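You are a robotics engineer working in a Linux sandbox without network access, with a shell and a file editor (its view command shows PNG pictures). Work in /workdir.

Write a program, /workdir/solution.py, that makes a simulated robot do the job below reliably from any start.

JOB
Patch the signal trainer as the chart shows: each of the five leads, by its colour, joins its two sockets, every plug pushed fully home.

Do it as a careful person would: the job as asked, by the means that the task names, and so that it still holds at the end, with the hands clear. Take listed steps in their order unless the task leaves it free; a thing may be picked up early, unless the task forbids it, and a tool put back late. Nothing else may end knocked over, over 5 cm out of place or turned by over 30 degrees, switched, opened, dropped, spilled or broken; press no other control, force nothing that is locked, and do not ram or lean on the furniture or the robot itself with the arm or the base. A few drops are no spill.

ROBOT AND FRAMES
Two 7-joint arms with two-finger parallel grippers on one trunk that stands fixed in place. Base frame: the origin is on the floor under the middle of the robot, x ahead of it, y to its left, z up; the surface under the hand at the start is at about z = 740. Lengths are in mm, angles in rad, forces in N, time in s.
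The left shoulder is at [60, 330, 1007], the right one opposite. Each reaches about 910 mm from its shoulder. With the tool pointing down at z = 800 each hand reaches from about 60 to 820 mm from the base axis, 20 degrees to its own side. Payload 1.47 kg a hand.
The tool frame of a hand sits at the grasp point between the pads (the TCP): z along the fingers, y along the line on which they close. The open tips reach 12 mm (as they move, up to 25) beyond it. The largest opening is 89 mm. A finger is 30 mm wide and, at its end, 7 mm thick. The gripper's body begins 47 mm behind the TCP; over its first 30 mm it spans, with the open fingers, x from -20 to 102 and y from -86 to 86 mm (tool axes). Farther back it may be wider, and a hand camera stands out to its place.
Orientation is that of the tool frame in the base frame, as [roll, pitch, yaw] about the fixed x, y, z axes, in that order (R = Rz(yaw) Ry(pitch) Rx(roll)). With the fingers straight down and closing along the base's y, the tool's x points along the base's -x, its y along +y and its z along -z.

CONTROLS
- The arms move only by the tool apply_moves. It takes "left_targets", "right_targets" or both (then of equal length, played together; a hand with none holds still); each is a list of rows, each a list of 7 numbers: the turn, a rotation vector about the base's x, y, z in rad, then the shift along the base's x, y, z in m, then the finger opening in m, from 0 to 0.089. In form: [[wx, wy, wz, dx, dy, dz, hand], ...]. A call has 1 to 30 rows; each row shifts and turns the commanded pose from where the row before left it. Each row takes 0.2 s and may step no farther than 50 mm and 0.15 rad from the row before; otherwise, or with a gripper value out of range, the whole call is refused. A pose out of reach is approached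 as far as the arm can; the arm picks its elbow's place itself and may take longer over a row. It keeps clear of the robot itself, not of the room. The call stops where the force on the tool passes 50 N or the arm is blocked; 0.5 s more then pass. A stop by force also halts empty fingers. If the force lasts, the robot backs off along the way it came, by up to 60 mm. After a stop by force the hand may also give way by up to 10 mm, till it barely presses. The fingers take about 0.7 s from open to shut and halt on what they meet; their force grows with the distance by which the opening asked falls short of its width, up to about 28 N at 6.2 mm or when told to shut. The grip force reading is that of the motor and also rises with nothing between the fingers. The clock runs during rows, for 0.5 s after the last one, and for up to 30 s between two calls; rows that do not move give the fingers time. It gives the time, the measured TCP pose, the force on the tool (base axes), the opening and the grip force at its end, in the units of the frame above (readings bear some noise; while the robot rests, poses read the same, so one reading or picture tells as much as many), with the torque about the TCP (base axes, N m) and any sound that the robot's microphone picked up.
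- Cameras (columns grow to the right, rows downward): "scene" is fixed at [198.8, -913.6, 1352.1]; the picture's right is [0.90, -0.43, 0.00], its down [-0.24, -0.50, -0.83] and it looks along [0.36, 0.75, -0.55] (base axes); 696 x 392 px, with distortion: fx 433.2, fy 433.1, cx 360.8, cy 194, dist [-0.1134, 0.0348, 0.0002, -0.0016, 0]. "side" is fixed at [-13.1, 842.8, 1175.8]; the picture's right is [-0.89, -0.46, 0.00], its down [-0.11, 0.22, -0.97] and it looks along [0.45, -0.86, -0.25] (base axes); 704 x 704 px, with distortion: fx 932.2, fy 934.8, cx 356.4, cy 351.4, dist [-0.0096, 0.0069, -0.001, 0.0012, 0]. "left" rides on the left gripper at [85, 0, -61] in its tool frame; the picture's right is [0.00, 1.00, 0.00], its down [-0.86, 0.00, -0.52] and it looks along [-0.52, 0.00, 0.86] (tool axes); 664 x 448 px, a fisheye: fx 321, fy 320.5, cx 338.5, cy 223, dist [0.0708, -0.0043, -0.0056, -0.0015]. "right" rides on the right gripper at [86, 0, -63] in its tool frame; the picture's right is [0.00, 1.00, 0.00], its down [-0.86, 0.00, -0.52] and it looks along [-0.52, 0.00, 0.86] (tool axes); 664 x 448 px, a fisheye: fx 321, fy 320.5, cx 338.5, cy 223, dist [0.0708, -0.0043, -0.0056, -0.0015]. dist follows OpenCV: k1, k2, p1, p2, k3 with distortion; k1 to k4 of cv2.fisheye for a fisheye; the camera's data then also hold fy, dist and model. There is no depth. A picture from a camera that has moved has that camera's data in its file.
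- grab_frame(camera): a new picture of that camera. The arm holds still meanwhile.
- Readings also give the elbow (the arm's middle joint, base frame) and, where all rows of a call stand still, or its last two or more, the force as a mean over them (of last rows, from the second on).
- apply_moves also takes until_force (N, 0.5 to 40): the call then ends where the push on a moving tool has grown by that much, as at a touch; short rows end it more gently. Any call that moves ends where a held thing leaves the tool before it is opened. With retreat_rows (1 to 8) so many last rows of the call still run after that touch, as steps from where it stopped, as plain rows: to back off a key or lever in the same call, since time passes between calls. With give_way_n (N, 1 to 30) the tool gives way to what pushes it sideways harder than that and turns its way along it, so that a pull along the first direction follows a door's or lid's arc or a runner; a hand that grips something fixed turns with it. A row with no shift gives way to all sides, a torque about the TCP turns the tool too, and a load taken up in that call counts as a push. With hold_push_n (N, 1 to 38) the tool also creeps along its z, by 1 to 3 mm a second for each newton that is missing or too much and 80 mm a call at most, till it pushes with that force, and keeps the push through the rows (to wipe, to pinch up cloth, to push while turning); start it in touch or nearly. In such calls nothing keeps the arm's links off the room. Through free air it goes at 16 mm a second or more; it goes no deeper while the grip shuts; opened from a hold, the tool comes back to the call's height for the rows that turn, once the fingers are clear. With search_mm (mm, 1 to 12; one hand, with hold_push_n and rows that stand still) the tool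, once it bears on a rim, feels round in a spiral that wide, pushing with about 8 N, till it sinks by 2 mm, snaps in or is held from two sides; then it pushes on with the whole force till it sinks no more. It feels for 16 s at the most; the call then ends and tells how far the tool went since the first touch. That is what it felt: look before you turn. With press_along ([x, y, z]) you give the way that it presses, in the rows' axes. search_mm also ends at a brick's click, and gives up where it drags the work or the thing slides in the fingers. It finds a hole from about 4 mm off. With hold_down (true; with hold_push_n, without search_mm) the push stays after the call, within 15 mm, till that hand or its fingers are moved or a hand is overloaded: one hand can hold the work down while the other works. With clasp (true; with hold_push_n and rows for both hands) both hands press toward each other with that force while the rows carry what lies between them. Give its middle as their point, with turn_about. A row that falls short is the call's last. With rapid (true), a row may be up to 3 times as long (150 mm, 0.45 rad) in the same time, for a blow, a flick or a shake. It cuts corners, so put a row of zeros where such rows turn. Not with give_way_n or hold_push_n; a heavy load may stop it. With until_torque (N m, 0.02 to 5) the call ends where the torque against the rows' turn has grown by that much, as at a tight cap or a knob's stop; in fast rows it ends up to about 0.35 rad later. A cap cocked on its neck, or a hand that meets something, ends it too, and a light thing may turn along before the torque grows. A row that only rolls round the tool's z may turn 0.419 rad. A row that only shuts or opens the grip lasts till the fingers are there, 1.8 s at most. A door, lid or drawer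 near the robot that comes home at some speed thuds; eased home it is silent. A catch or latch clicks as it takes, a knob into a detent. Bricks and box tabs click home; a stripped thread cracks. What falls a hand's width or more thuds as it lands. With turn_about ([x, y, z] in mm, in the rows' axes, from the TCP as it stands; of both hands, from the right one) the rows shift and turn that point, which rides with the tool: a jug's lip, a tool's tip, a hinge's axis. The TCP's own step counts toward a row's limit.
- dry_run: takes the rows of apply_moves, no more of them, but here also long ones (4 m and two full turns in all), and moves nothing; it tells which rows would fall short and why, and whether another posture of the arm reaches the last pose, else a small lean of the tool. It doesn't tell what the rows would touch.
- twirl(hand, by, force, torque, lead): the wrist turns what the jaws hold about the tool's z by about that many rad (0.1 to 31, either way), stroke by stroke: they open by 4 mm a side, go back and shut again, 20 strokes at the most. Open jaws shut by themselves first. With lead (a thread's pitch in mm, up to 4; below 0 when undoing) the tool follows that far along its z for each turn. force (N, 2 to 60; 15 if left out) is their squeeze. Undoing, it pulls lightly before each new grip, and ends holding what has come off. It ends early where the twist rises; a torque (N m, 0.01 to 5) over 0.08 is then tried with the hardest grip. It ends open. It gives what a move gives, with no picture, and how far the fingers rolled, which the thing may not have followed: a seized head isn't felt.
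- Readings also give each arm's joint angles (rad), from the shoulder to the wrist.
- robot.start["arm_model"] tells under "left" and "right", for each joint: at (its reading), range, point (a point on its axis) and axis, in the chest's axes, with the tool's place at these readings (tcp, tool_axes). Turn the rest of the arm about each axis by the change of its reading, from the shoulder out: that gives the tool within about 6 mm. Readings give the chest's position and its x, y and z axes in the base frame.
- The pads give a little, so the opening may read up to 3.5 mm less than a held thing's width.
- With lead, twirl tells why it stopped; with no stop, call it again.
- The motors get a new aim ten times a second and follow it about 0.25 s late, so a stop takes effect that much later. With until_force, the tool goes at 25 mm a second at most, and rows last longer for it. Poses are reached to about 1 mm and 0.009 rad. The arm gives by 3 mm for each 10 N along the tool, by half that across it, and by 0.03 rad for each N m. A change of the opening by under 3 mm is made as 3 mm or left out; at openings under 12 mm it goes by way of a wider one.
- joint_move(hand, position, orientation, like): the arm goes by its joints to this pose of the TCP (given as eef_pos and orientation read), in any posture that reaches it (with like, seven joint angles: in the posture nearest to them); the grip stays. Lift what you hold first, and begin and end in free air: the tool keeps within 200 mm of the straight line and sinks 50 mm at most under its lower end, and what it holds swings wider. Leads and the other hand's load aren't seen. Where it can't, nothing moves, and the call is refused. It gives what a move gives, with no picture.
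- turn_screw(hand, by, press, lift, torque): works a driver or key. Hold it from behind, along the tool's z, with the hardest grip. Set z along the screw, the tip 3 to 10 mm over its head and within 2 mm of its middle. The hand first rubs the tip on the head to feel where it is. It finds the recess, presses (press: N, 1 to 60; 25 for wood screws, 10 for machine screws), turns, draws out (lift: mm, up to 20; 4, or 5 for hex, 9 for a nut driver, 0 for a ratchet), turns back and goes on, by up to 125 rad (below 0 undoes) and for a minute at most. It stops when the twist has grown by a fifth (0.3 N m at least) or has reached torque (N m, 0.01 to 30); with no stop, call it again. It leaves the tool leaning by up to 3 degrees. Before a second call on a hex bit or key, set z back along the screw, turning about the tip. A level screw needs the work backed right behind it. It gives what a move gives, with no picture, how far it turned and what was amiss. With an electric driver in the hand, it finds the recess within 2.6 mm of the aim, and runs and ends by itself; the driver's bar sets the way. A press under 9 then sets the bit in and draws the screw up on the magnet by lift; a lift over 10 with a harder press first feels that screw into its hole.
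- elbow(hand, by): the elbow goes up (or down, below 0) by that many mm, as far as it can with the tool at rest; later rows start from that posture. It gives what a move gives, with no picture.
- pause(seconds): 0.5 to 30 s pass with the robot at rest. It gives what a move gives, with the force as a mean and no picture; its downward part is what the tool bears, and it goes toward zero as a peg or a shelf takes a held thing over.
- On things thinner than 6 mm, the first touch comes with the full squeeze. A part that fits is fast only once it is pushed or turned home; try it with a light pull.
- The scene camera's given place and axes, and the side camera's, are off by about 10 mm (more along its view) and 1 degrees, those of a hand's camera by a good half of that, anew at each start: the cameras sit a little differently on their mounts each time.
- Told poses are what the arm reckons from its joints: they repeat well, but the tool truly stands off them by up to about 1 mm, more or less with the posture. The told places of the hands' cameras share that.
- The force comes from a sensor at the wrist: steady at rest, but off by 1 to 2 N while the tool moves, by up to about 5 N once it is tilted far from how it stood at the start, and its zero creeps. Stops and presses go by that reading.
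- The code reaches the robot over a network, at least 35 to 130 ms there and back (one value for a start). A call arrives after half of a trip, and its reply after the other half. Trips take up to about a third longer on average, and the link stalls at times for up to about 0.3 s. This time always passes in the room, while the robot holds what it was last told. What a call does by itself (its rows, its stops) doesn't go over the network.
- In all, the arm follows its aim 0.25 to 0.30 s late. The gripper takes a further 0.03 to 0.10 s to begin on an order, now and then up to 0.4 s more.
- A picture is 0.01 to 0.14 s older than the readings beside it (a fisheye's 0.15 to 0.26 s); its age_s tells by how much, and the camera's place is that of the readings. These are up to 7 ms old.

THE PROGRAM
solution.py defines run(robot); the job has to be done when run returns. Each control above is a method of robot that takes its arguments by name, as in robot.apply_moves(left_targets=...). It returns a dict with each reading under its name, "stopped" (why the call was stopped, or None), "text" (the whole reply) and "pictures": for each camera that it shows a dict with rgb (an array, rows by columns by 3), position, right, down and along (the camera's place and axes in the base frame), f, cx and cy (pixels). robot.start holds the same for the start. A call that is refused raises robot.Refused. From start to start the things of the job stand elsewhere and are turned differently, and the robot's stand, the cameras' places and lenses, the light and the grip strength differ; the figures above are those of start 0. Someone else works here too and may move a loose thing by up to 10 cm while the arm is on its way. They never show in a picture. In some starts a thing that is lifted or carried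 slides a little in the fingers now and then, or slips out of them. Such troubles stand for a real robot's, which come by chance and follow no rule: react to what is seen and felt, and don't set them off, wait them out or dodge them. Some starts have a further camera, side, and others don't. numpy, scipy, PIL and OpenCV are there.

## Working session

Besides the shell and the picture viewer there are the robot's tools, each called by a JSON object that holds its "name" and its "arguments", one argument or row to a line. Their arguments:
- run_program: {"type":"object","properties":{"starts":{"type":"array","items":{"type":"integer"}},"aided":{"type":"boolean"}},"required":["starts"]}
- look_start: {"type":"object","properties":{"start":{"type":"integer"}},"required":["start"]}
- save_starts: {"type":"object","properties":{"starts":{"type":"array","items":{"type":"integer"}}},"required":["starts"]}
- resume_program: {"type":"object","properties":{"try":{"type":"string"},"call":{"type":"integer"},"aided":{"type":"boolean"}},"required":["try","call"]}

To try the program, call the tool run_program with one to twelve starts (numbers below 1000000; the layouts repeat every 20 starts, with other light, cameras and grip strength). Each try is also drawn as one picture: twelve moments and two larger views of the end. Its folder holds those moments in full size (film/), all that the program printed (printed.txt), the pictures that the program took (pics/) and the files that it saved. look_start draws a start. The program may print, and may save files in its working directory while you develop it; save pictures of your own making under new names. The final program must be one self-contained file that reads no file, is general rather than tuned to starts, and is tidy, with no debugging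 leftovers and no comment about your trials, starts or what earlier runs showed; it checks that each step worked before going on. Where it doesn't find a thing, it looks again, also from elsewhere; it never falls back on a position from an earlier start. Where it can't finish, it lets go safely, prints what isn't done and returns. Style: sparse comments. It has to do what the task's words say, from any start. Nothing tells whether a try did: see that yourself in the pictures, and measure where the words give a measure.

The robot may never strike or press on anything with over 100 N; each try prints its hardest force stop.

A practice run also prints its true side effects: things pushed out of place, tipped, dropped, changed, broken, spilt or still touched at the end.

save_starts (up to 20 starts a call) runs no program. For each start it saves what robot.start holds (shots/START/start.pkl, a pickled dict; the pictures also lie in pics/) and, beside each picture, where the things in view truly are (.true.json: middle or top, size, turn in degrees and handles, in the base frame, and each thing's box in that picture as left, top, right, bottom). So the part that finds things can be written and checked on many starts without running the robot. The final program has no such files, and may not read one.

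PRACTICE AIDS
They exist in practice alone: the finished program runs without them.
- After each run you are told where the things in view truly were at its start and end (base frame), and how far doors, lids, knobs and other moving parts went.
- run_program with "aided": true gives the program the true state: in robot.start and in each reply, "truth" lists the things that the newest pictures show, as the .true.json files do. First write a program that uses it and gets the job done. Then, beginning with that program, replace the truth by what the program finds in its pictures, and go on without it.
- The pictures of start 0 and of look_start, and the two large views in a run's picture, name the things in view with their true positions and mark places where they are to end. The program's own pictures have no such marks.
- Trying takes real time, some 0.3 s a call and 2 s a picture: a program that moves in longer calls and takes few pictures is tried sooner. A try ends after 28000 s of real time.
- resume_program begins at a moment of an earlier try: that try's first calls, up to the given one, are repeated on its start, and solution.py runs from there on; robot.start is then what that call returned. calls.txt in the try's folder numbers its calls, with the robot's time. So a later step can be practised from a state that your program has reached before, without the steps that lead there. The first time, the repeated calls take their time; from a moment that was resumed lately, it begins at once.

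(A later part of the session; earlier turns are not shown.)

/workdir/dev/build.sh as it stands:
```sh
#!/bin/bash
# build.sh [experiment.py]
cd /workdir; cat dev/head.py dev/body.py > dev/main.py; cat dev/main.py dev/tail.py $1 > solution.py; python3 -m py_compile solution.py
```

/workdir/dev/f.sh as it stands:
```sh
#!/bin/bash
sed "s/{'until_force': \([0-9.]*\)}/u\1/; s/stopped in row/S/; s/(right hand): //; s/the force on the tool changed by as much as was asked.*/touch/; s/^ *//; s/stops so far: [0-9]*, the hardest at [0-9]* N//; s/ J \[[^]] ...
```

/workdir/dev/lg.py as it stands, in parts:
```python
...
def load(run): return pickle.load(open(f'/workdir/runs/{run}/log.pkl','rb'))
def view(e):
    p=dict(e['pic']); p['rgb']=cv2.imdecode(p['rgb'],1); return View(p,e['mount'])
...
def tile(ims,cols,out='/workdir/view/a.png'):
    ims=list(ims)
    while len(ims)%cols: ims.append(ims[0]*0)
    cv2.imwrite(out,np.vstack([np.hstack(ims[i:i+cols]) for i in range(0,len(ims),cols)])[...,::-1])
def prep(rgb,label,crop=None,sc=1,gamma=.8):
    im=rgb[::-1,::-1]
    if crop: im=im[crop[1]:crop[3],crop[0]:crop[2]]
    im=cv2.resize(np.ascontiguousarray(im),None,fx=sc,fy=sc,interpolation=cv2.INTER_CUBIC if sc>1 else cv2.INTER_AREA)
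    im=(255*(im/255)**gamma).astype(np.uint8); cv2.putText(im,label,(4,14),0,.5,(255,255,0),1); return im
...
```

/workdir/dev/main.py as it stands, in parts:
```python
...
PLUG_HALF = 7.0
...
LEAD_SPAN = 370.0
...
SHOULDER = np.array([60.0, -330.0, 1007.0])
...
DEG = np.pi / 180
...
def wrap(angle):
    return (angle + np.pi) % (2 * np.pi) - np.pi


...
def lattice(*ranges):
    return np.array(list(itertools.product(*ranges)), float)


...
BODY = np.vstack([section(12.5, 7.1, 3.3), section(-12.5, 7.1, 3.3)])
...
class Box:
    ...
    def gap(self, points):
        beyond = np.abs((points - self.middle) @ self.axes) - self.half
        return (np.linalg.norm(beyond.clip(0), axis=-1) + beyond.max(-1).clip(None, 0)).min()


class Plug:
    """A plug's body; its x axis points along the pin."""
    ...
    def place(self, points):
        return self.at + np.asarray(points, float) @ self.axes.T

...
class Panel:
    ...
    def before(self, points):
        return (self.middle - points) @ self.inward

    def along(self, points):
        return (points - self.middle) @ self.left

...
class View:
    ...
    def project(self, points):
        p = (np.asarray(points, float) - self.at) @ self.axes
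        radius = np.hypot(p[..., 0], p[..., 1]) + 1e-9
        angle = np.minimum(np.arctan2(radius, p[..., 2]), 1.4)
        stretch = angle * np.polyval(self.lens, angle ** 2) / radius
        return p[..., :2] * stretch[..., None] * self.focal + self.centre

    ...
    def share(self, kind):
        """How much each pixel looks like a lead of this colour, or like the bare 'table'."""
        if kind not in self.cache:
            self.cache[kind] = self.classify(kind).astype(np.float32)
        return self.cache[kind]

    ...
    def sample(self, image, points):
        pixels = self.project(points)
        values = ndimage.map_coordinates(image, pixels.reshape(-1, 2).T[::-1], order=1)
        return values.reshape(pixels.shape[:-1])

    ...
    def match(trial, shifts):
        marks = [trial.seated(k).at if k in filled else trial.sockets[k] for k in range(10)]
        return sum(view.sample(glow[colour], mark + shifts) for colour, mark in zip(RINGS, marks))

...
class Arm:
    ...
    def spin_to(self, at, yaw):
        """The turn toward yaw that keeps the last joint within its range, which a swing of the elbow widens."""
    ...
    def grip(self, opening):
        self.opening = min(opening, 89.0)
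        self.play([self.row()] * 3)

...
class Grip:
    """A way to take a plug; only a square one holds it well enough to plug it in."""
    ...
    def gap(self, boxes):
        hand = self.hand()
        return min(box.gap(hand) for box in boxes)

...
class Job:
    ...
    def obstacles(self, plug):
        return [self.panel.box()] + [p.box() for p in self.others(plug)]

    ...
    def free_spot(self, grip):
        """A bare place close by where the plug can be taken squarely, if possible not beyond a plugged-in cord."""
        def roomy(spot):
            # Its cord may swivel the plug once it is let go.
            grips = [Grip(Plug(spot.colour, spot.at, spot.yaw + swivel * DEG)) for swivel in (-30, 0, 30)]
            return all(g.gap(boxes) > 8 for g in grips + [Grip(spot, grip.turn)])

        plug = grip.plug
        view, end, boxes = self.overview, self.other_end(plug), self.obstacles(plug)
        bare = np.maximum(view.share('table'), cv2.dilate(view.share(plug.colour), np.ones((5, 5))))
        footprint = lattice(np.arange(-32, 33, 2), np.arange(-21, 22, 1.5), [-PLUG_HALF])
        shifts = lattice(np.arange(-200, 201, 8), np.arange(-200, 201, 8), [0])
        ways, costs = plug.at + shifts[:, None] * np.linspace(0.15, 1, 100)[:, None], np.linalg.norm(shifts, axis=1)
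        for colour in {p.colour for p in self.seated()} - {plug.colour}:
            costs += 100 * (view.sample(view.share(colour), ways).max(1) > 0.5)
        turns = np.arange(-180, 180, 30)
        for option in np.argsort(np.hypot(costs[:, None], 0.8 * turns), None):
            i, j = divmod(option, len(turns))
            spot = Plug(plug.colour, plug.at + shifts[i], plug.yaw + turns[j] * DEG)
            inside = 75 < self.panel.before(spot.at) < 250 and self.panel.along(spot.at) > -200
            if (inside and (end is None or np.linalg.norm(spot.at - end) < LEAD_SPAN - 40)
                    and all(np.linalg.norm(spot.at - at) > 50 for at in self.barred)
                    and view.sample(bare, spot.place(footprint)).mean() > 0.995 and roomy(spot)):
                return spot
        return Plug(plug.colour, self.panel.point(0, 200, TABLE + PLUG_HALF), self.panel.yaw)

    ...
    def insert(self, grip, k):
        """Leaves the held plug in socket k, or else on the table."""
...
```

```bash
cd /workdir; ls runs | tail -4; cat runs/044_start21059/log.txt | dev/f.sh 165 | grep -v "track_panel\|PIC.*calib" | sed -n '12,400p' | grep -E "^[<>]|search|hold_push|PIC" | cut -c1-165 | head -120
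```

```text
042_start20019
043_start21059
044_start21059
045_start21059
> survey 
#14 PIC 6 survey
< survey = None [white[306.5 -29.  747. ]@96/0.96, white[ 336.1 -398.7  747. ]@-85/0.95, green[ 429.5 -405.1  747. ]@-91/0.93, green[430.4 -36.3 747. ]@90/0.91, yell
> patch_one  blue[ 485.8 -104.5  747. ]@76/0.65 2
> aim  blue[ 485.8 -104.5  747. ]@76/0.65
< plan = Grip(sq=True,turn=0,lean=4,w=24,z=769.8,held=None)  
#17 PIC 7 aim
< plan = Grip(sq=True,turn=0,lean=4,w=24,z=769.8,held=None)  
< aim = [blue[ 485.7 -103.   747. ]@75/0.62, Grip(sq=True,turn=0,lean=4,w=24,z=769.8,held=None)]  
> take  Grip(sq=True,turn=0,lean=4,w=24,z=769.8,held=None)
< take = True Grip(sq=True,turn=0,lean=4,w=24,z=769.8,held=[-8.   0.  22.5]) 
> insert  Grip(sq=True,turn=0,lean=4,w=24,z=769.8,held=[-8.   0.  22.5]) 2
> line_up  Grip(sq=True,turn=0,lean=4,w=24,z=769.8,held=[-8.   0.  22.5]) 2
#27 PIC 8 line_up
#29 PIC 9 line_up
< find_droop = [0.00, 0.00]  
#31 PIC 10 line_up
< line_up = True  
> enter  Grip(sq=True,turn=0,lean=4,w=24,z=769.8,held=[-8.   0.  22.5])
#36 t338 r n3 [529.1 -87.9 812.5] F [-8.4 -0.3  0.4] w 17.3 {'hold_push_n': 9, 'search_mm': 5} the right tool went since the first touch: [0.5, -2.6, 5.3]
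< enter = False  
> set_down  Grip(sq=True,turn=0,lean=4,w=24,z=769.8,held=[-8.   0.  22.5])
< free_spot = blue[ 493.7 -135.   747. ]@45/0.00  
< set_down = None  
< insert = None  
< patch_one = None  
> survey 
#46 PIC 11 survey
#49 PIC 12 survey
#51 PIC 13 survey
< survey = None [white[307.2 -28.9 747. ]@95/0.99, white[ 334.6 -399.   747. ]@-85/0.97, green[ 428.1 -406.2  747. ]@-90/0.97, green[428.6 -38.4 747. ]@90/0.97, yell
> patch_one  blue[ 490.8 -134.6  747. ]@48/0.72 2
> aim  blue[ 490.8 -134.6  747. ]@48/0.72
< plan = Grip(sq=True,turn=0,lean=4,w=24,z=769.8,held=None)  
#53 PIC 14 aim
< plan = Grip(sq=True,turn=0,lean=4,w=24,z=769.8,held=None)  
< aim = [blue[ 492.8 -135.1  747. ]@43/0.65, Grip(sq=True,turn=0,lean=4,w=24,z=769.8,held=None)]  
> take  Grip(sq=True,turn=0,lean=4,w=24,z=769.8,held=None)
< take = True Grip(sq=True,turn=0,lean=4,w=24,z=769.8,held=[-8.   0.  22.6]) 
> insert  Grip(sq=True,turn=0,lean=4,w=24,z=769.8,held=[-8.   0.  22.6]) 2
> line_up  Grip(sq=True,turn=0,lean=4,w=24,z=769.8,held=[-8.   0.  22.6]) 2
#62 PIC 15 line_up
#64 PIC 16 line_up
< find_droop = [0.00, 0.00]  
#66 PIC 17 line_up
< line_up = True  
> enter  Grip(sq=True,turn=0,lean=4,w=24,z=769.8,held=[-8.   0.  22.6])
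#71 t428 r n3 [530.1 -87.  812.5] F [-8.5 -0.5  0.3] w 17.3 {'hold_push_n': 9, 'search_mm': 5} the right tool went since the first touch: [0.4, -2.2, 5.2]
> lever  Grip(sq=True,turn=0,lean=4,w=24,z=769.8,held=[-8.   0.  22.6]) 808.40
#72 t429 r n4 [530.  -87.6 810.8] F [-12.4   0.4   3.8] w 17.3 {'hold_push_n': 12} 
#73 t430 r n4 [530.2 -87.8 809.1] F [-11.9  -0.8   4.2] w 17.3 {'hold_push_n': 12} 
#74 t432 r n4 [530.4 -87.7 807.6] F [-12.   -0.6   4. ] w 17.3 {'hold_push_n': 12} 
#75 t433 r n4 [530.2 -88.2 805.7] F [-12.   -0.5   4. ] w 17.3 {'hold_push_n': 12} 
#76 t435 r n4 [530.4 -88.2 803.1] F [-11.8  -0.6   3.7] w 17.3 {'hold_push_n': 12} 
#77 t436 r n4 [530.4 -88.1 801.5] F [-12.7  -1.1   3.6] w 17.3 {'hold_push_n': 12} 
#78 t438 r n4 [530.4 -88.3 798.8] F [-12.   -0.4   3.6] w 17.3 {'hold_push_n': 12} 
< lever = False  
< enter = False  
> set_down  Grip(sq=True,turn=0,lean=4,w=24,z=769.8,held=[-8.   0.  22.6])
< free_spot = blue[ 404.8 -199.1  747. ]@103/0.00  
< set_down = None  
< insert = None  
< patch_one = None  
> survey 
#89 PIC 18 survey
#92 PIC 19 survey
#94 PIC 20 survey
#96 PIC 21 survey
< survey = None [white[306.6 -27.2 747. ]@94/0.99, white[ 335.4 -398.1  747. ]@-85/0.98, green[ 429.5 -405.1  747. ]@-91/0.94, green[430.5 -35.1 747. ]@91/0.94, yell
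> patch_one  blue[ 410.8 -113.2  747. ]@-149/0.61 2
> aim  blue[ 410.8 -113.2  747. ]@-149/0.61
< plan = Grip(sq=True,turn=0,lean=4,w=24,z=769.8,held=None)  
#98 PIC 22 aim
< aim = [None, None]  
< patch_one = None  
> survey 
#101 PIC 23 survey
#103 PIC 24 survey
#105 PIC 25 survey
#107 PIC 26 survey
< survey = None [white[ 335.7 -397.9  747. ]@-85/0.99, white[307.2 -27.  747. ]@94/0.99, green[ 428.2 -406.6  747. ]@-90/0.95, yellow[ 374.6 -413.9  747. ]@-90/0.95,
> patch_one  blue[ 410.5 -114.3  747. ]@-149/0.58 2
> aim  blue[ 410.5 -114.3  747. ]@-149/0.58
< plan = Grip(sq=True,turn=0,lean=4,w=24,z=769.8,held=None)  
#109 PIC 27 aim
< aim = [None, None]  
< patch_one = None  
> survey 
#112 PIC 28 survey
#114 PIC 29 survey
#116 PIC 30 survey
#118 PIC 31 survey
< survey = None [white[306.9 -28.7 747. ]@95/0.98, green[ 428.3 -406.3  747. ]@-90/0.97, white[ 335.6 -399.1  747. ]@-84/0.96, yellow[372.9 -45.  747. ]@89/0.95, red
> haul_in  blue[ 579.6 -289.7  786. ]@7/0.00
> drag  [] 90 
< drag = False  
< haul_in = False  
< choose = [red[505.8  13.6 747. ]@63/0.94, 1]  
> patch_one  red[505.8  13.6 747. ]@63/0.94 1
> aim  red[505.8  13.6 747. ]@63/0.94
< plan = Grip(sq=False,turn=0,lean=13,w=22,z=769.3,held=None)  
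#120 PIC 32 aim
< plan = Grip(sq=False,turn=0,lean=13,w=22,z=769.3,held=None)  
< aim = [red[506.6  14.1 747. ]@63/0.98, Grip(sq=False,turn=0,lean=13,w=22,z=769.3,held=None)]  
> take  Grip(sq=False,turn=0,lean=13,w=22,z=769.3,held=None)
< take = True Grip(sq=False,turn=0,lean=13,w=22,z=769.3,held=[-2.3 -0.  23.5]) 
> set_down  Grip(sq=False,turn=0,lean=13,w=22,z=769.3,held=[-2.3 -0.  23.5])
< free_spot = red[466.6  14.1 747. ]@33/0.00  
< set_down = None  
< patch_one = None  
> survey 
#136 PIC 33 survey
#139 PIC 34 survey
#141 PIC 35 survey
#143 PIC 36 survey
< survey = None [white[307.4 -28.5 747. ]@95/0.99, white[ 334.6 -398.8  747. ]@-85/0.97, green[ 428.1 -406.2  747. ]@-90/0.96, yellow[ 374.4 -414.7  747. ]@-90/0.96,
```

```bash
cd /workdir; cat runs/045_start21059/log.txt | dev/f.sh 165 | grep -E "^[<>]|search|hold_push|PIC" | tail -32
```

```text
#18 PIC 8 survey
< track_panel = [3, 4, 5, 6, 7, 8, 9, 1, 2] [ 581.9 -200.2  785.9] 6.58  
#20 PIC 9 survey
< track_panel = [3, 4, 5, 6] [ 583.7 -199.8  785.9] 7.01  
< survey = None [white[306.6 -28.4 747. ]@95/0.99, white[ 335.2 -398.9  747. ]@-84/0.98, green[ 427.4 -406.1  747. ]@-90/0.96, green[429.1 -36.9 747. ]@90/0.95, red[
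> haul_in  blue[ 581.8 -288.2  786. ]@7/0.00
> drag  [17] 90 
< drag = False  
< haul_in = False  
< choose = [red[505.8  13.5 747. ]@62/0.95, 1]  
> patch_one  red[505.8  13.5 747. ]@62/0.95 1
> aim  red[505.8  13.5 747. ]@62/0.95
< plan = Grip(sq=False,turn=0,lean=13,w=22,z=769.3,held=None)  
#22 PIC 10 aim
< plan = Grip(sq=False,turn=0,lean=13,w=22,z=769.3,held=None)  
< aim = [red[506.   14.3 747. ]@62/0.97, Grip(sq=False,turn=0,lean=13,w=22,z=769.3,held=None)]  
> take  Grip(sq=False,turn=0,lean=13,w=22,z=769.3,held=None)
< take = True Grip(sq=False,turn=0,lean=13,w=22,z=769.3,held=[-1.9  0.  22.9]) 
> set_down  Grip(sq=False,turn=0,lean=13,w=22,z=769.3,held=[-1.9  0.  22.9])
< free_spot = red[474.   14.3 747. ]@32/0.00  
< set_down = None  
< patch_one = None  
> survey 
#37 PIC 11 survey
< track_panel = [0, 1, 5, 6, 9, 10, 11, 3] [ 582.9 -201.7  785.9] 6.26  
#40 PIC 12 survey
< track_panel = [3, 4, 5, 6, 7, 8, 9, 10, 2, 11] [ 583.1 -199.8  785.9] 6.32  
#42 PIC 13 survey
< track_panel = [3, 4, 5, 6, 7, 8, 9, 1, 2] [ 581.9 -200.2  785.9] 6.48  
#44 PIC 14 survey
< track_panel = [4, 5, 6, 11] [ 582.8 -200.1  785.9] 6.50  
< survey = None [white[306.6 -28.  747. ]@94/0.99, white[ 334.5 -399.   747. ]@-85/0.98, green[ 427.5 -405.9  747. ]@-91/0.96, yellow[ 373.3 -414.8  747. ]@-90/0.95,
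```

```bash
cd /workdir; python3 dev/lg.py 4 1.25 210,130,450,370 044_start21059:6,7,9,10,14,16,17,18,19,22,27,28
```

```text
(no output)
```

View /workdir/view/a.png

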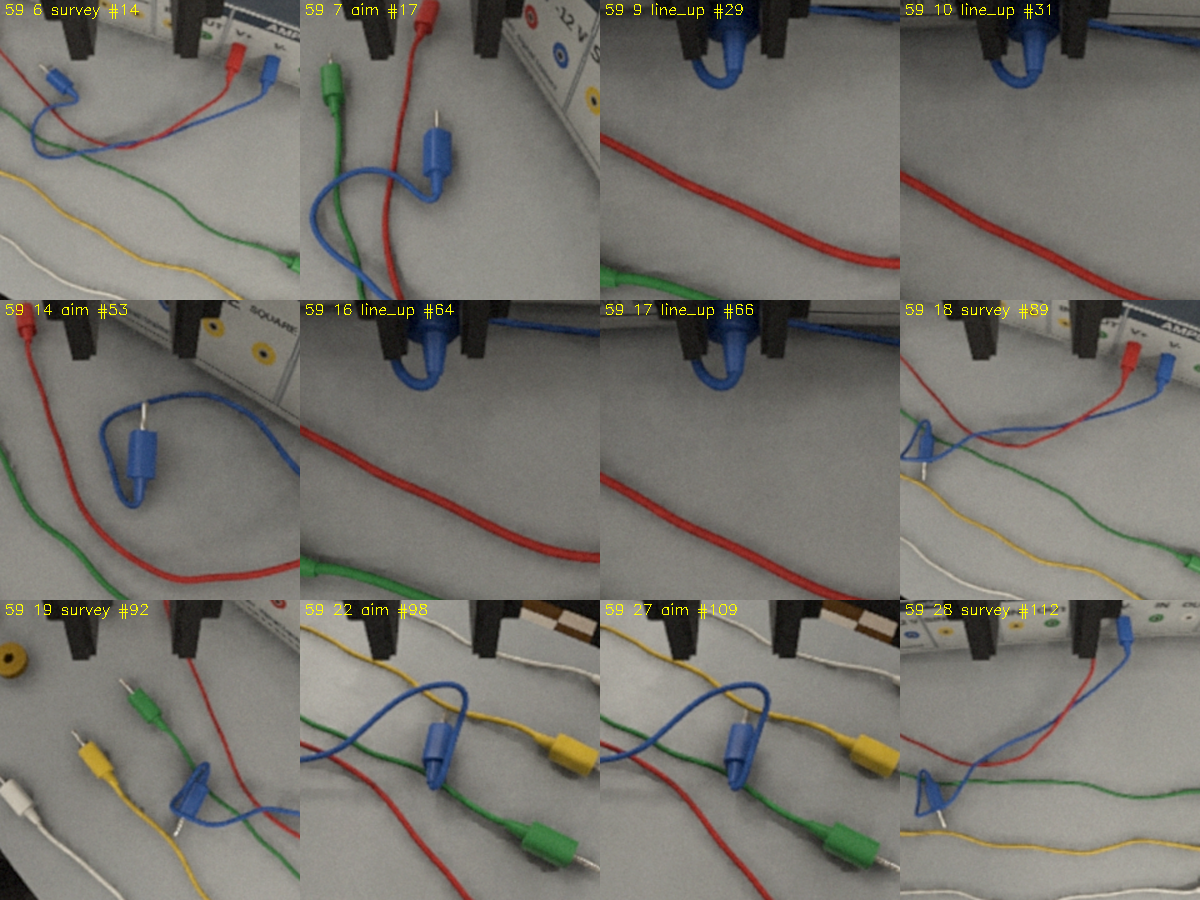

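```bash
cd /workdir; sed -n '1,/#128 /p' runs/040_start21059/log.txt | sed "s/{'until_force': \([0-9.]*\)}/u\1/; s/stopped in row/S/; s/(right hand): //; s/the force on the tool changed by as much as was asked.*/touch/; s/^ *//" | grep -E "^> (patch_one|take|drag|set_down|insert)|free_spot|PIC.*(aim|survey)| n(1[0-9]|2[0-9]|30) |touch" | cut -c1-150; python3 dev/lg.py 4 0.75 130,60,530,400 040_start21059:6,7,12,13,14,15,16,17,18,19,20,21,22,23,24,26
```

```text
#1 t3 l n10 [ 379.7  331.1 1129.6] F [ 0.  -0.3 -0.1] w 88.8 J [ 0.5 -0.3 -2.2]  
#12 t16 r n10 [ 484.7 -389.8  899.8] F [-0.2 -0.1  0.4] w 88.8 J [-0.8  0.7  1.4]  
#14 t19 r n12 [ 454.4 -217.9 1039.9] F [-0.4  0.5  0.4] w 23.5 J [-0.7  1.   3. ]  
#15 PIC 6 survey
#17 PIC 7 survey
> patch_one  red[ 505.8 -306.7  747. ]@-92/0.96 7
#18 t29 r n30 [ 508.  -289.7  885.3] F [-0.4  0.5  0.6] w 23.5 J [-0.1  0.3 -1.3]  
#20 PIC 8 aim
> take  Grip(sq=True,turn=0,lean=4,w=24,z=769.8,held=None)
> insert  Grip(sq=True,turn=0,lean=4,w=24,z=769.8,held=[-8.6 -0.  23.9]) 7
#28 t51 r n15 [ 525.6 -262.6  885.3] F [-0.6  0.5  0.1] w 14.3 J [-0.6  0.8 -3.1] u6 
#37 t63 r n8 [ 551.3 -258.3  809.6] F [-1.2  0.3 -0.1] w 14.3 J [-0.5  0.6 -2.9] u7 S 8 touch
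#52 PIC 13 survey
> patch_one  blue[ 516.6 -449.3  747. ]@-91/0.85 8
#53 t92 r n17 [ 516.1 -432.3  884.8] F [0.  0.3 0.1] w 24.3 J [-1.   0.8 -1.6]  
#54 PIC 14 aim
> take  Grip(sq=True,turn=0,lean=4,w=24,z=767.3,held=None)
> insert  Grip(sq=True,turn=0,lean=4,w=24,z=767.3,held=[-8.3 -0.  21.1]) 8
#62 t115 r n15 [ 530.1 -296.5  885.5] F [-0.4  0.7  0.1] w 14.3 J [-1.1  1.1 -3.1] u6 
#85 PIC 19 survey
> patch_one  blue[514.8 -71.3 747. ]@70/0.92 2
#86 t156 r n30 [ 470.1 -108.   922.8] F [-0.6  0.6  0.4] w 21.3 J [-1.2  1.3  0.3]  
#87 t159 r n12 [475.4 -70.8 883.9] F [-0.4  0.5  0.1] w 21.3 J [-1.1  1.4  1.7]  
#88 PIC 20 aim
> take  Grip(sq=False,turn=0,lean=16,w=22,z=770.1,held=None)
> set_down  Grip(sq=False,turn=0,lean=16,w=22,z=770.1,held=[-1.9 -0.  23.7])
< free_spot = blue[451.2   8.7 747. ]@-50/0.00  
#97 t184 r n30 [460.6 -20.4 883.5] F [ 0.6 -4.  -1.2] w 15.7 J [-1.4  1.7 -1.2] u6 S 27 touch
#99 t186 r n10 [459.8 -22.6 880.6] F [ 0.8 -3.  -0.8] w 15.7 J [-1.3  1.8 -1.5] u6 S 4 touch
#101 t190 r n7 [459.1 -23.5 878.8] F [ 0.6 -3.2 -0.9] w 15.7 J [-1.3  1.8 -1.7] u6 S 3 touch
#103 t198 r n30 [474.1 -70.1 884.1] F [-0.6  0.5 -0.2] w 15.7 J [-1.1  1.4  1.7] u6 
#106 t205 r n10 [507.1 -72.7 770.7] F [-0.6  0.1  0.8] w 15.7 J [-1.3  1.7  1.7] u2.5 
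#109 t215 r n11 [ 455.1 -218.2 1040.1] F [-0.3  0.5  0.7] w 24.0 J [-1.6  1.2  2.2]  
#110 PIC 21 survey
> patch_one  blue[512.2 -66.7 747. ]@94/0.66 2
#112 t222 r n14 [473.  -82.9 885.4] F [-0.2  1.   0.1] w 21.3 J [0.  0.5 2.2]  
#113 PIC 22 aim
> take  Grip(sq=False,turn=0,lean=16,w=22,z=770.1,held=None)
#117 t231 r n8 [506.2 -70.9 772.8] F [-0.6  0.4  0.9] w 21.3 J [0.2 0.3 2.5] u2.5 S 8 touch
> set_down  Grip(sq=False,turn=0,lean=16,w=22,z=770.1,held=[-1.6  0.  28.8])
< free_spot = blue[ 480.8 -122.7  747. ]@65/0.00  
#125 t250 r n10 [ 478.9 -126.3  776.5] F [-0.4  0.4 -0.2] w 13.5 J [0.  0.4 2.6] u2.5 S 8 touch
#128 t258 r n10 [ 455.5 -219.4 1039.8] F [-0.5  0.4  0.6] w 24.3 J [-0.1  0.4  3. ]  
```

View /workdir/view/a.png

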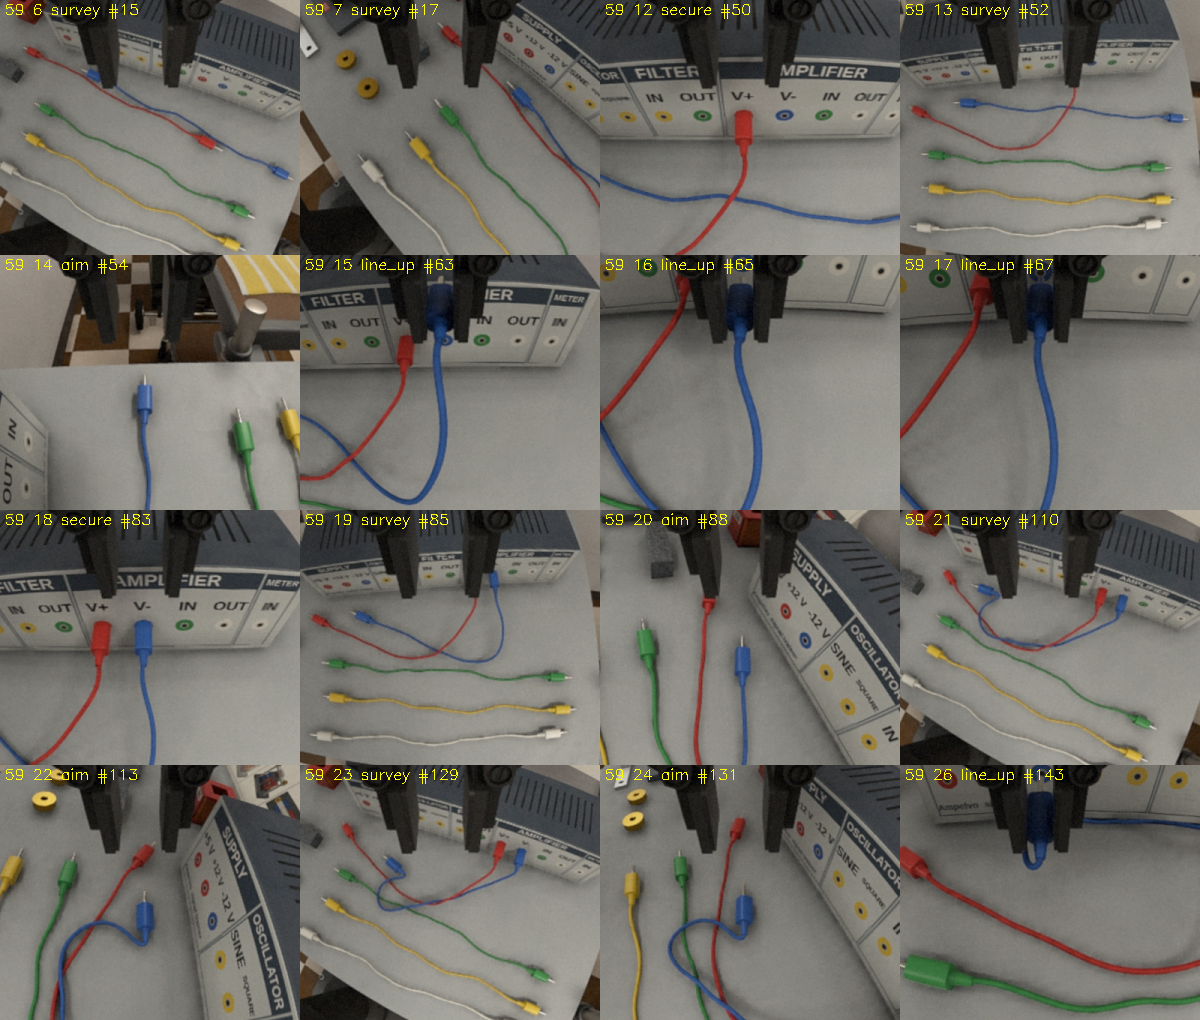

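```bash
cd /workdir; cat > dev/spots.py <<'E'
import re,glob,numpy as np,sys
for f in sorted(glob.glob('/workdir/runs/0[234]*/log.txt')):
    run=f.split('/')[-2]
    if run<sys.argv[1]: continue
    L=[l.strip() for l in open(f)]; cur=None; pic=None; ov=None; pend=None
    for i,l in enumerate(L):
        if l.startswith('> survey'): fresh=True
        m=re.match(r'#\d+ PIC (\d+) survey',l)
        if m and fresh: ov=int(m[1]); fresh=False
        m=re.match(r'< aim = \[(\w+)\[(.*?)\]@(-?\d+)/([\d.]+)',l)
        if m: plug=(m[1],np.array(m[2].split(),float),float(m[3]),m[4])
        if l.startswith('> set_down'): cur=dict(head=re.search(r'sq=(\w).*?turn=(-?\d+),lean=(\d+)',l).groups(),rows=0,stops=0)
        if cur:
            m=re.match(r'< free_spot = \w+\[(.*?)\]@(-?\d+)',l)
            if m: cur['at']=np.array(m[1].split(),float); cur['yaw']=float(m[2])
            m=re.match(r'#\d+ t\d+ r n(\d+)',l)
            if m and "until_force': 6" in l: cur['rows']+=int(m[1]); cur['stops']+='stopped in' in l
            if l.startswith('< set_down'):
                nxt=next((x for x in L[i:] if x.startswith('< aim = ['+plug[0]) or x.startswith('< aim = [None')),'')
                m=re.search(r'/([\d.]+), (Grip\(sq=\w|None)',nxt)
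                print(run.replace('_start','_'),'ov',ov,plug[0],plug[3],*cur['head'],'d',round(np.linalg.norm(cur['at']-plug[1])),'turn',round((cur['yaw']-plug[2]+180)%360-180),'rows',cur['rows'],'stops',cur['stops'],'next',m and (m[1]+m[2][-2:]))
                cur=None
E
python3 dev/spots.py 030
```

```text
030_282 ov 6 red 0.96 F 0 16 d 75 turn 0 rows 9 stops 0 next 0.97=T
030_285 ov 24 red 0.98 F 0 16 d 40 turn 0 rows 9 stops 0 next 0.98=T
030_288 ov 6 red 0.97 F 0 13 d 122 turn 30 rows 12 stops 0 next 0.96=T
030_288 ov 20 blue 0.96 F 0 13 d 24 turn 0 rows 8 stops 0 next 0.99=T
030_288 ov 29 red 0.98 F -90 0 d 48 turn 0 rows 8 stops 0 next 0.98=T
030_289 ov 54 red 0.96 F -80 0 d 66 turn 30 rows 10 stops 0 next 0.97=T
030_292 ov 6 red 0.97 F 0 20 d 97 turn 30 rows 13 stops 0 next 0.98=T
030_292 ov 16 red 0.95 T 0 4 d 34 turn 0 rows 13 stops 0 next 0.97=T
031_285 ov 26 red 0.98 F 0 20 d 40 turn 0 rows 9 stops 0 next 0.98=T
031_292 ov 6 red 0.97 F 0 20 d 104 turn 30 rows 13 stops 0 next 0.96=T
035_20003 ov 24 red 0.96 F -80 0 d 64 turn 0 rows 8 stops 0 next 0.98=T
035_20006 ov 7 red 0.96 F 90 0 d 200 turn 0 rows 11 stops 0 next 0.96=T
035_20008 ov 6 red 0.97 F 0 13 d 122 turn 0 rows 9 stops 0 next 0.95=T
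035_20008 ov 26 red 0.96 F -90 0 d 48 turn 0 rows 8 stops 0 next 0.97=T
035_20009 ov 54 red 0.97 F -80 0 d 58 turn 30 rows 10 stops 0 next 0.97=T
035_20011 ov 6 red 0.97 F 0 13 d 164 turn 0 rows 10 stops 0 next 0.95=T
035_20011 ov 15 red 0.97 F -80 0 d 54 turn 0 rows 8 stops 0 next 0.95=T
035_20019 ov 18 blue 0.98 F 0 16 d 76 turn -30 rows 12 stops 0 next 0.73=T
035_20019 ov 68 red 0.97 F 0 13 d 41 turn 0 rows 8 stops 0 next 0.98=T
035_20019 ov 82 blue 0.93 T 0 4 d 97 turn 0 rows 29 stops 3 next 0.86=T
035_20020 ov 12 blue 0.94 F -90 0 d 75 turn 0 rows 8 stops 0 next 0.98=T
035_7000 ov 12 blue 0.96 F -90 0 d 75 turn 0 rows 8 stops 0 next 0.98=T
036_20019 ov 18 blue 0.98 F 0 16 d 61 turn 0 rows 9 stops 0 next 0.85=T
036_20019 ov 26 red 0.98 F 0 13 d 32 turn 0 rows 8 stops 0 next 0.98=T
036_20020 ov 12 blue 0.97 F -90 0 d 75 turn 0 rows 8 stops 0 next 0.99=T
036_7000 ov 12 blue 0.95 F -90 0 d 75 turn 0 rows 8 stops 0 next 0.98=T
037_20019 ov 6 blue 0.72 T 0 4 d 23 turn 30 rows 46 stops 0 next None
040_21005 ov 26 red 0.98 F 0 16 d 33 turn 0 rows 9 stops 0 next 0.98=T
040_21011 ov 6 red 0.97 F 0 13 d 164 turn 0 rows 10 stops 0 next 0.95=T
040_21011 ov 21 red 0.86 F 90 0 d 82 turn 0 rows 9 stops 0 next 0.94=T
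040_21012 ov 6 red 0.97 F 0 20 d 104 turn 30 rows 13 stops 0 next 0.98=T
040_21013 ov 12 green 0.96 F 0 20 d 115 turn 0 rows 9 stops 0 next 0.97=T
040_21018 ov 6 blue 0.95 F 0 20 d 183 turn -30 rows 13 stops 0 next 0.93=T
040_21018 ov 60 blue 0.81 F 0 13 d 40 turn 0 rows 8 stops 0 next 0.95=F
040_21018 ov 62 blue 0.95 F 180 0 d 68 turn -30 rows 10 stops 0 next 0.91=T
040_21019 ov 18 blue 0.98 F 0 16 d 61 turn 0 rows 9 stops 0 next 0.84=T
040_21019 ov 26 red 0.98 F 0 13 d 33 turn -30 rows 12 stops 0 next 0.97=T
040_21031 ov 6 red 0.97 F 0 13 d 164 turn 0 rows 10 stops 0 next 0.95=T
040_21031 ov 14 red 0.96 F -80 0 d 49 turn 0 rows 8 stops 0 next 0.96=T
040_21039 ov 18 blue 0.97 F 0 16 d 99 turn 0 rows 53 stops 0 next 0.77=T
040_21039 ov 26 red 0.98 F 0 16 d 40 turn -30 rows 12 stops 0 next 0.95=T
040_21059 ov 19 blue 0.98 F 0 16 d 102 turn -120 rows 88 stops 3 next 0.66=F
040_21059 ov 21 blue 0.66 F 0 16 d 64 turn -30 rows 12 stops 0 next 0.60=T
044_21059 ov 6 blue 0.62 T 0 4 d 33 turn -30 rows 13 stops 0 next 0.65=T
044_21059 ov 11 blue 0.65 T 0 4 d 109 turn 60 rows 42 stops 0 next None
044_21059 ov 28 red 0.98 F 0 13 d 40 turn -30 rows 12 stops 0 next None
045_21059 ov 6 red 0.97 F 0 13 d 32 turn -30 rows 12 stops 0 next None
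```

```bash
cd /workdir; sed -n '/> set_down/,/< set_down/p' runs/040_start21039/log.txt | sed "s/{'until_force': \([0-9.]*\)}/u\1/; s/^ *//" | cut -c1-200 | head -12; cat > dev/t_spot.py <<'E'
import sys,re,glob; sys.path.insert(0,'/workdir/dev')
from lg import *
def P(s):
    m=re.match(r'(\w+)\[(.*?)\]@(-?\d+)/([\d.]+)',s); p=Plug(m[1],np.array(m[2].split(),float),float(m[3])*DEG); p.score=float(m[4]); return p
PL=r'\w+\[[^\]]*\]@-?\d+/[\d.]+'
def cases(run):
    L=[l.strip() for l in open(f'/workdir/runs/{run}/log.txt')]; E=None
    for l in L:
        if l.startswith('> survey'): fresh=True
        m=re.match(r'#\d+ PIC (\d+) (\w+)',l)
        if m:
            last=int(m[1])
            if m[2]=='survey' and fresh: ov=last; fresh=False
        if l.startswith('< survey'): lying=[P(x) for x in re.findall(PL,l)]
        if l.startswith('> aim'): old=P(re.findall(PL,l)[0])
        if l.startswith('< aim') and re.findall(PL,l): plug=P(re.findall(PL,l)[0])
        m=re.match(r'#\d+ t\d+ r n\d+ \[(.*?)\].* J \[(.*?)\]',l)
        if m: at,J=np.array(m[1].split(),float),np.array(m[2].split(),float)
        if l.startswith('> set_down'): g=re.search(r'turn=(-?\d+),lean=(\d+)',l); turn=float(g[1])*DEG
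        if l.startswith('< free_spot'):
            E=E or load(run); e=E[last]; j=Job.__new__(Job); j.panel=Panel(*e['panel']); j.filled=e['filled']; j.barred=[]
            j.lying=[p for p in lying if np.linalg.norm(p.at-old.at)>1]+[plug]; j.overview=view(E[ov])
            a=j.arm=Arm.__new__(Arm); a.at=at; a.joints=np.array([J[0],0,J[1],0,0,0,J[2]]); a.axes=e['axes']; a.elbow=SHOULDER
            yield j,Grip(plug,turn),P(re.findall(PL,l)[0])
def draw(v,im,p,c):
    cv2.polylines(im,[cv2.convexHull(v.project(p.place(BODY)).astype(np.int32))],True,c,1); a,b=v.project(p.place([[12,0,0],[29,0,0]])).astype(int); cv2.line(im,tuple(a),tuple(b),c,1)
if __name__=='__main__':
    ims=[]
    for f in sorted(glob.glob('/workdir/runs/0[34]*/log.pkl')):
        run=f.split('/')[-2]
        if not re.search(sys.argv[1],run): continue
        for j,g,was in cases(run):
            s=j.free_spot(g); p=g.plug; d=lambda q:(round(np.linalg.norm(q.at-p.at)),round(wrap(q.yaw-p.yaw)/DEG))
            print(run,p.colour,d(was),'->',d(s),'before',round(j.panel.before(s.at)),'spin',round(j.arm.spin_to(s.at,s.yaw+g.turn)/DEG))
            if np.linalg.norm(s.at-was.at)>12 or abs(wrap(s.yaw-was.yaw))>.1:
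                im=j.overview.rgb.copy(); draw(j.overview,im,was,(255,0,255)); draw(j.overview,im,s,(0,255,255)); ims.append(prep(im,run,(130,80,480,330),1.14))
    if ims: tile(ims[:12],3)
E
python3 dev/t_spot.py '0(35|36|40)_start(200|210)[135]9'
```

```text
> set_down  Grip(sq=False,turn=0,lean=16,w=22,z=770.1,held=[-2.4 -0.  24. ])
< free_spot = blue[ 495.1 -169.9  747. ]@59/0.00  
#94 t168 r n1 [ 499.  -102.8  885. ] F [ 0.4  0.3 -1.2] w 15.6 J [-0.8  1.4 -3. ] u6 
#95 t174 r n30 [ 495.9 -148.1  886. ] F [-0.5 -0.2 -0.7] w 15.6 J [-0.3  0.7  0.2] u6 
#96 t179 r n19 [ 494.5 -173.   885.2] F [ 0.1  0.  -0.8] w 15.6 J [-0.2  0.5  2.4] u6 
#97 t183 r n3 [ 491.5 -174.5  791.8] F [ 0.1 -0.2 -0.5] w 15.6 J [-0.2  0.5  2.6] u6 
#98 t185 r n10 [ 493.2 -173.2  772.5] F [ 0.   0.  -0.5] w 15.6 J [-0.2  0.5  2.6] u2.5 stopped in row 9 (right hand): the force on the tool changed by as much as was asked; the commanded pose now lie
< set_down = None  
> set_down  Grip(sq=False,turn=0,lean=16,w=22,z=770.1,held=[-2.1 -0.  24.2])
< free_spot = red[467.2  12.5 747. ]@38/0.00  
#147 t280 r n1 [486.1 -20.6 885.2] F [ 0.5  0.3 -1.3] w 15.6 J [-0.4  1.2 -3.1] u6 
#148 t283 r n8 [464.2  10.2 884.6] F [ 0.1  0.1 -0.7] w 15.6 J [-0.3  1.2 -2.7] u6 
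035_start20019 blue (76, -30) -> (76, -30) before 77 spin -31
035_start20019 red (41, 0) -> (41, 0) before 88 spin -2
035_start20019 blue (97, 0) -> (97, 0) before 128 spin -5
036_start20019 blue (61, 0) -> (61, 0) before 76 spin -2
036_start20019 red (32, 0) -> (32, 0) before 80 spin -1
040_start21019 blue (61, 0) -> (61, 0) before 76 spin -2
040_start21019 red (33, -30) -> (33, -30) before 79 spin -32
040_start21039 blue (99, 0) -> (99, 0) before 79 spin -361
040_start21039 red (40, -30) -> (40, -30) before 83 spin -33
040_start21059 blue (102, -120) -> (102, -120) before 100 spin 239
040_start21059 blue (64, -30) -> (64, -30) before 87 spin -30
```

```bash
cd /workdir; python3 - <<'E'
b=open('dev/body.py').read()
def rep(s,a,c):
    assert s.count(a)==1,a
    return s.replace(a,c)
b=rep(b,'''        plug = grip.plug
        view, end, boxes''','''        def gentle(spot):
            # A cord that is drawn tight or wound round the plug keeps a kink.
            slack = end is None or np.linalg.norm(spot.place([-40, 0, 0]) - end) < LEAD_SPAN - 80
            return slack and abs(self.arm.spin_to(spot.at, spot.yaw + grip.turn)) < np.pi

        plug = grip.plug
        view, end, boxes''')
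b=rep(b,'''            inside = 75 < self.panel.before(spot.at) < 250 and self.panel.along(spot.at) > -200
            if (inside and (end is None or np.linalg.norm(spot.at - end) < LEAD_SPAN - 40)
                    and all(np.linalg.norm(spot.at - at) > 50 for at in self.barred)
''','''            inside = 60 < self.panel.before(spot.at) < 250 and self.panel.along(spot.at) > -200
            if (inside and gentle(spot) and all(np.linalg.norm(spot.at - at) > 50 for at in self.barred)
''')
b=rep(b,"footprint = lattice(np.arange(-32, 33, 2),","footprint = lattice(np.arange(-26, 17, 2),")
open('dev/body.py','w').write(b)
E
dev/build.sh; cp dev/main.py solution.py; python3 dev/t_spot.py '0(35|36|40)_start(200|210)[135]9'
```

```text
035_start20019 blue (76, -30) -> (66, -30) before 68 spin -31
035_start20019 red (41, 0) -> (41, 0) before 88 spin -2
035_start20019 blue (97, 0) -> (97, 0) before 128 spin -5
036_start20019 blue (61, 0) -> (47, 0) before 74 spin -2
036_start20019 red (32, 0) -> (32, 0) before 80 spin -1
040_start21019 blue (61, 0) -> (47, 0) before 74 spin -2
040_start21019 red (33, -30) -> (33, 0) before 79 spin -2
040_start21039 blue (99, 0) -> (80, -30) before 61 spin -31
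040_start21039 red (40, -30) -> (40, 0) before 83 spin -3
040_start21059 blue (102, -120) -> (112, -30) before 69 spin -31
040_start21059 blue (64, -30) -> (47, -30) before 77 spin -30
```

View /workdir/view/a.png

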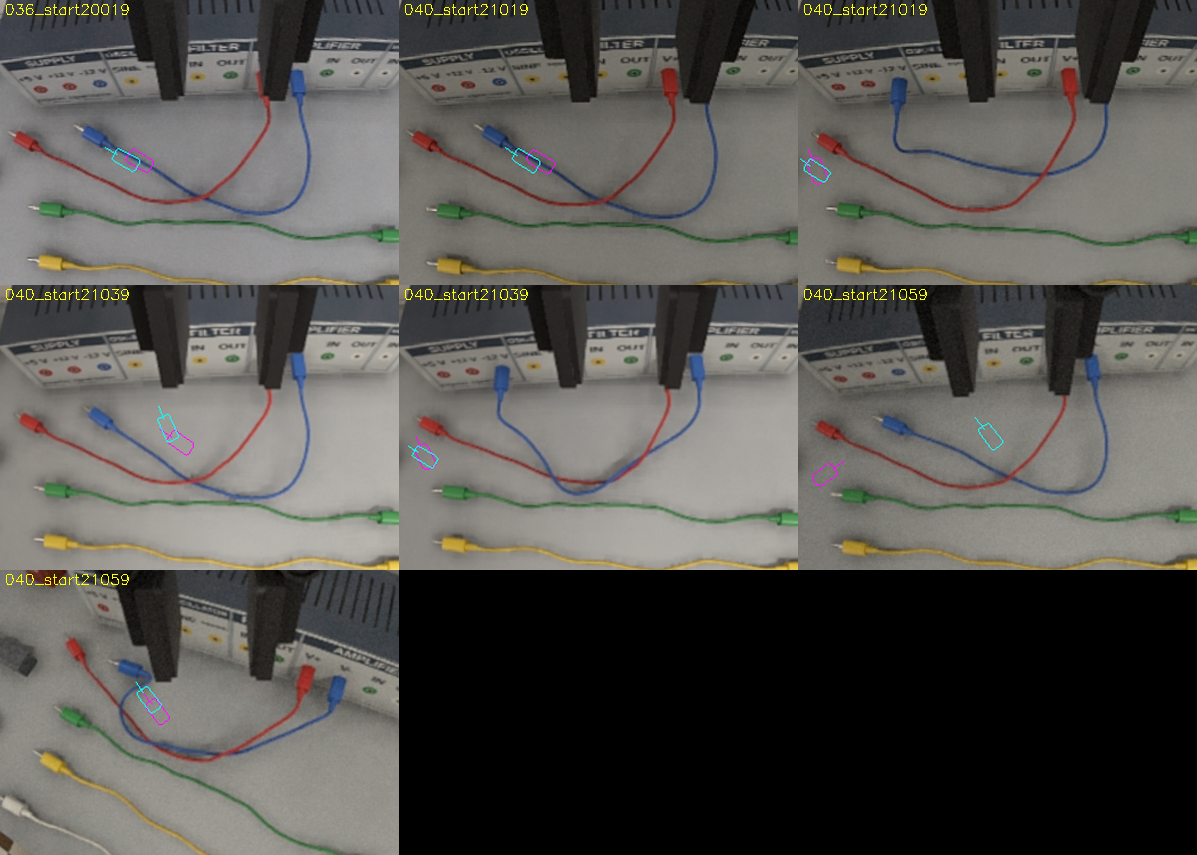

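```bash
cd /workdir; cat > dev/t_spot2.py <<'E'
from t_spot import *
ims=[]
for run in ('040_start21019','040_start21039','040_start21059'):
    j,g,was=next(cases(run)); v=j.overview; p=g.plug
    bare = np.maximum(v.share('table'), cv2.dilate(v.share(p.colour), np.ones((5, 5))))
    ims.append(prep(np.dstack([bare*255]*3).astype(np.uint8),run,(130,80,480,330),1.14))
    fp=lattice(np.arange(-26, 17, 2), np.arange(-21, 22, 1.5), [-PLUG_HALF]); boxes=j.obstacles(p)
    print(run, round(j.panel.before(p.at)), j.arm.joints[6])
    for back in (16,32,48,64):
        for t in (0,-30):
            s=Plug(p.colour,p.place([-back,0,0]),p.yaw+t*DEG)
            print('  ',back,t,'before',round(j.panel.before(s.at)),'bare %.3f'%v.sample(bare,s.place(fp)).mean(),'gaps',[round(Grip(Plug(s.colour,s.at,s.yaw+w*DEG)).gap(boxes)) for w in (-30,0,30)],'spin',round(j.arm.spin_to(s.at,s.yaw)/DEG))
tile(ims,3)
E
cd dev; python3 t_spot2.py
```

```text
040_start21019 45 2.8
   16 0 before 54 bare 0.926 gaps [25, 1, -9] spin -2
   16 -30 before 54 bare 0.944 gaps [44, 25, 1] spin -32
   32 0 before 63 bare 0.971 gaps [34, 10, 1] spin -2
   32 -30 before 63 bare 0.978 gaps [44, 34, 10] spin -32
   48 0 before 73 bare 0.998 gaps [43, 19, 10] spin -2
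   48 -30 before 73 bare 0.983 gaps [47, 43, 19] spin -32
   64 0 before 82 bare 0.999 gaps [52, 28, 19] spin -2
   64 -30 before 82 bare 0.977 gaps [54, 52, 28] spin -32
040_start21039 43 -3.0
   16 0 before 53 bare 0.981 gaps [28, 2, -10] spin -1
   16 -30 before 53 bare 0.982 gaps [40, 28, 2] spin -31
   32 0 before 63 bare 0.979 gaps [38, 12, 0] spin -361
   32 -30 before 63 bare 0.969 gaps [47, 38, 12] spin -31
   48 0 before 73 bare 0.970 gaps [47, 22, 10] spin -361
   48 -30 before 73 bare 0.947 gaps [47, 47, 22] spin -31
   64 0 before 83 bare 0.963 gaps [57, 32, 20] spin -361
   64 -30 before 83 bare 0.924 gaps [52, 57, 32] spin -31
040_start21059 47 1.6
   16 0 before 54 bare 0.955 gaps [18, -3, -10] spin -1
   16 -30 before 54 bare 0.961 gaps [45, 18, -3] spin -31
   32 0 before 61 bare 0.968 gaps [25, 4, -3] spin -1
   32 -30 before 61 bare 0.961 gaps [47, 25, 4] spin -31
   48 0 before 69 bare 0.959 gaps [33, 12, 4] spin -1
   48 -30 before 69 bare 0.954 gaps [53, 33, 12] spin -31
   64 0 before 76 bare 0.954 gaps [40, 19, 12] spin -1
   64 -30 before 76 bare 0.950 gaps [62, 40, 19] spin -31
```

View /workdir/view/a.png

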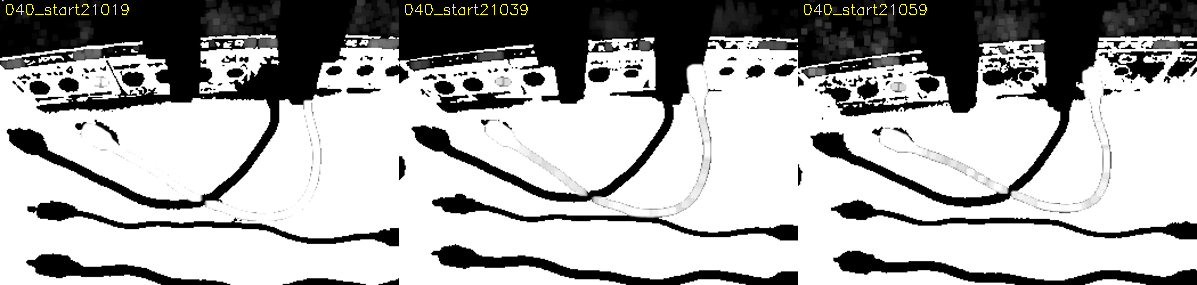

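```bash
cd /workdir; python3 - <<'E'
b=open('dev/body.py').read()
def rep(s,a,c):
    assert s.count(a)==1,a
    return s.replace(a,c)
b=rep(b,"""        bare = np.maximum(view.share('table'), cv2.dilate(view.share(plug.colour), np.ones((5, 5))))
""","""        bare = np.maximum(view.share('table'), cv2.dilate(view.share(plug.colour), np.ones((7, 7))) > 0.4)
""")
open('dev/body.py','w').write(b)
E
dev/build.sh; cp dev/main.py solution.py; python3 dev/t_spot.py '0(30|35|36|40)_start'
```

```text
030_start282 red (75, 0) -> (61, 30) before 75 spin 32
030_start285 red (40, 0) -> (32, 0) before 73 spin -2
030_start288 red (122, 30) -> (51, 30) before 73 spin 31
030_start288 blue (24, 0) -> (16, 0) before 75 spin -1
030_start288 red (48, 0) -> (40, -30) before 73 spin -122
030_start289 red (66, 30) -> (41, 0) before 69 spin 0
030_start292 red (97, 30) -> (86, 60) before 70 spin 62
030_start292 red (34, 0) -> (0, 0) before 104 spin 35
035_start20003 red (64, 0) -> (49, -30) before 61 spin -31
035_start20006 red (200, 0) -> (120, 90) before 66 spin 91
035_start20008 red (122, 0) -> (58, 30) before 75 spin 30
035_start20008 red (48, 0) -> (40, -30) before 73 spin -30
035_start20009 red (58, 30) -> (41, 0) before 68 spin 0
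035_start20011 red (164, 0) -> (49, 30) before 72 spin 30
035_start20011 red (54, 0) -> (40, -30) before 66 spin -30
035_start20019 blue (76, -30) -> (36, -30) before 63 spin -31
035_start20019 red (41, 0) -> (41, 0) before 88 spin -2
035_start20019 blue (97, 0) -> (97, 0) before 128 spin -5
035_start20020 blue (75, 0) -> (69, 30) before 105 spin 30
035_start7000 blue (75, 0) -> (75, 0) before 113 spin 0
036_start20019 blue (61, 0) -> (47, 0) before 74 spin -2
036_start20019 red (32, 0) -> (24, 0) before 72 spin -1
036_start20020 blue (75, 0) -> (69, 30) before 105 spin 31
036_start7000 blue (75, 0) -> (69, 30) before 105 spin 30
040_start21005 red (33, 0) -> (32, 0) before 76 spin -1
040_start21011 red (164, 0) -> (64, 30) before 71 spin 31
040_start21011 red (82, 0) -> (80, 0) before 147 spin -2
040_start21012 red (104, 30) -> (86, 60) before 70 spin 61
040_start21013 green (115, 0) -> (58, 30) before 76 spin 31
040_start21018 blue (183, -30) -> (68, 60) before 63 spin 62
040_start21018 blue (40, 0) -> (36, 0) before 87 spin -3
040_start21018 blue (68, -30) -> (76, 30) before 158 spin 30
040_start21019 blue (61, 0) -> (47, 0) before 74 spin -2
040_start21019 red (33, -30) -> (24, 0) before 72 spin -2
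040_start21031 red (164, 0) -> (49, 30) before 71 spin 31
040_start21031 red (49, 0) -> (40, -30) before 67 spin -20
040_start21039 blue (99, 0) -> (36, -30) before 63 spin -31
040_start21039 red (40, -30) -> (32, 0) before 75 spin -3
040_start21059 blue (102, -120) -> (40, 0) before 74 spin -1
040_start21059 blue (64, -30) -> (40, -30) before 76 spin -30
```

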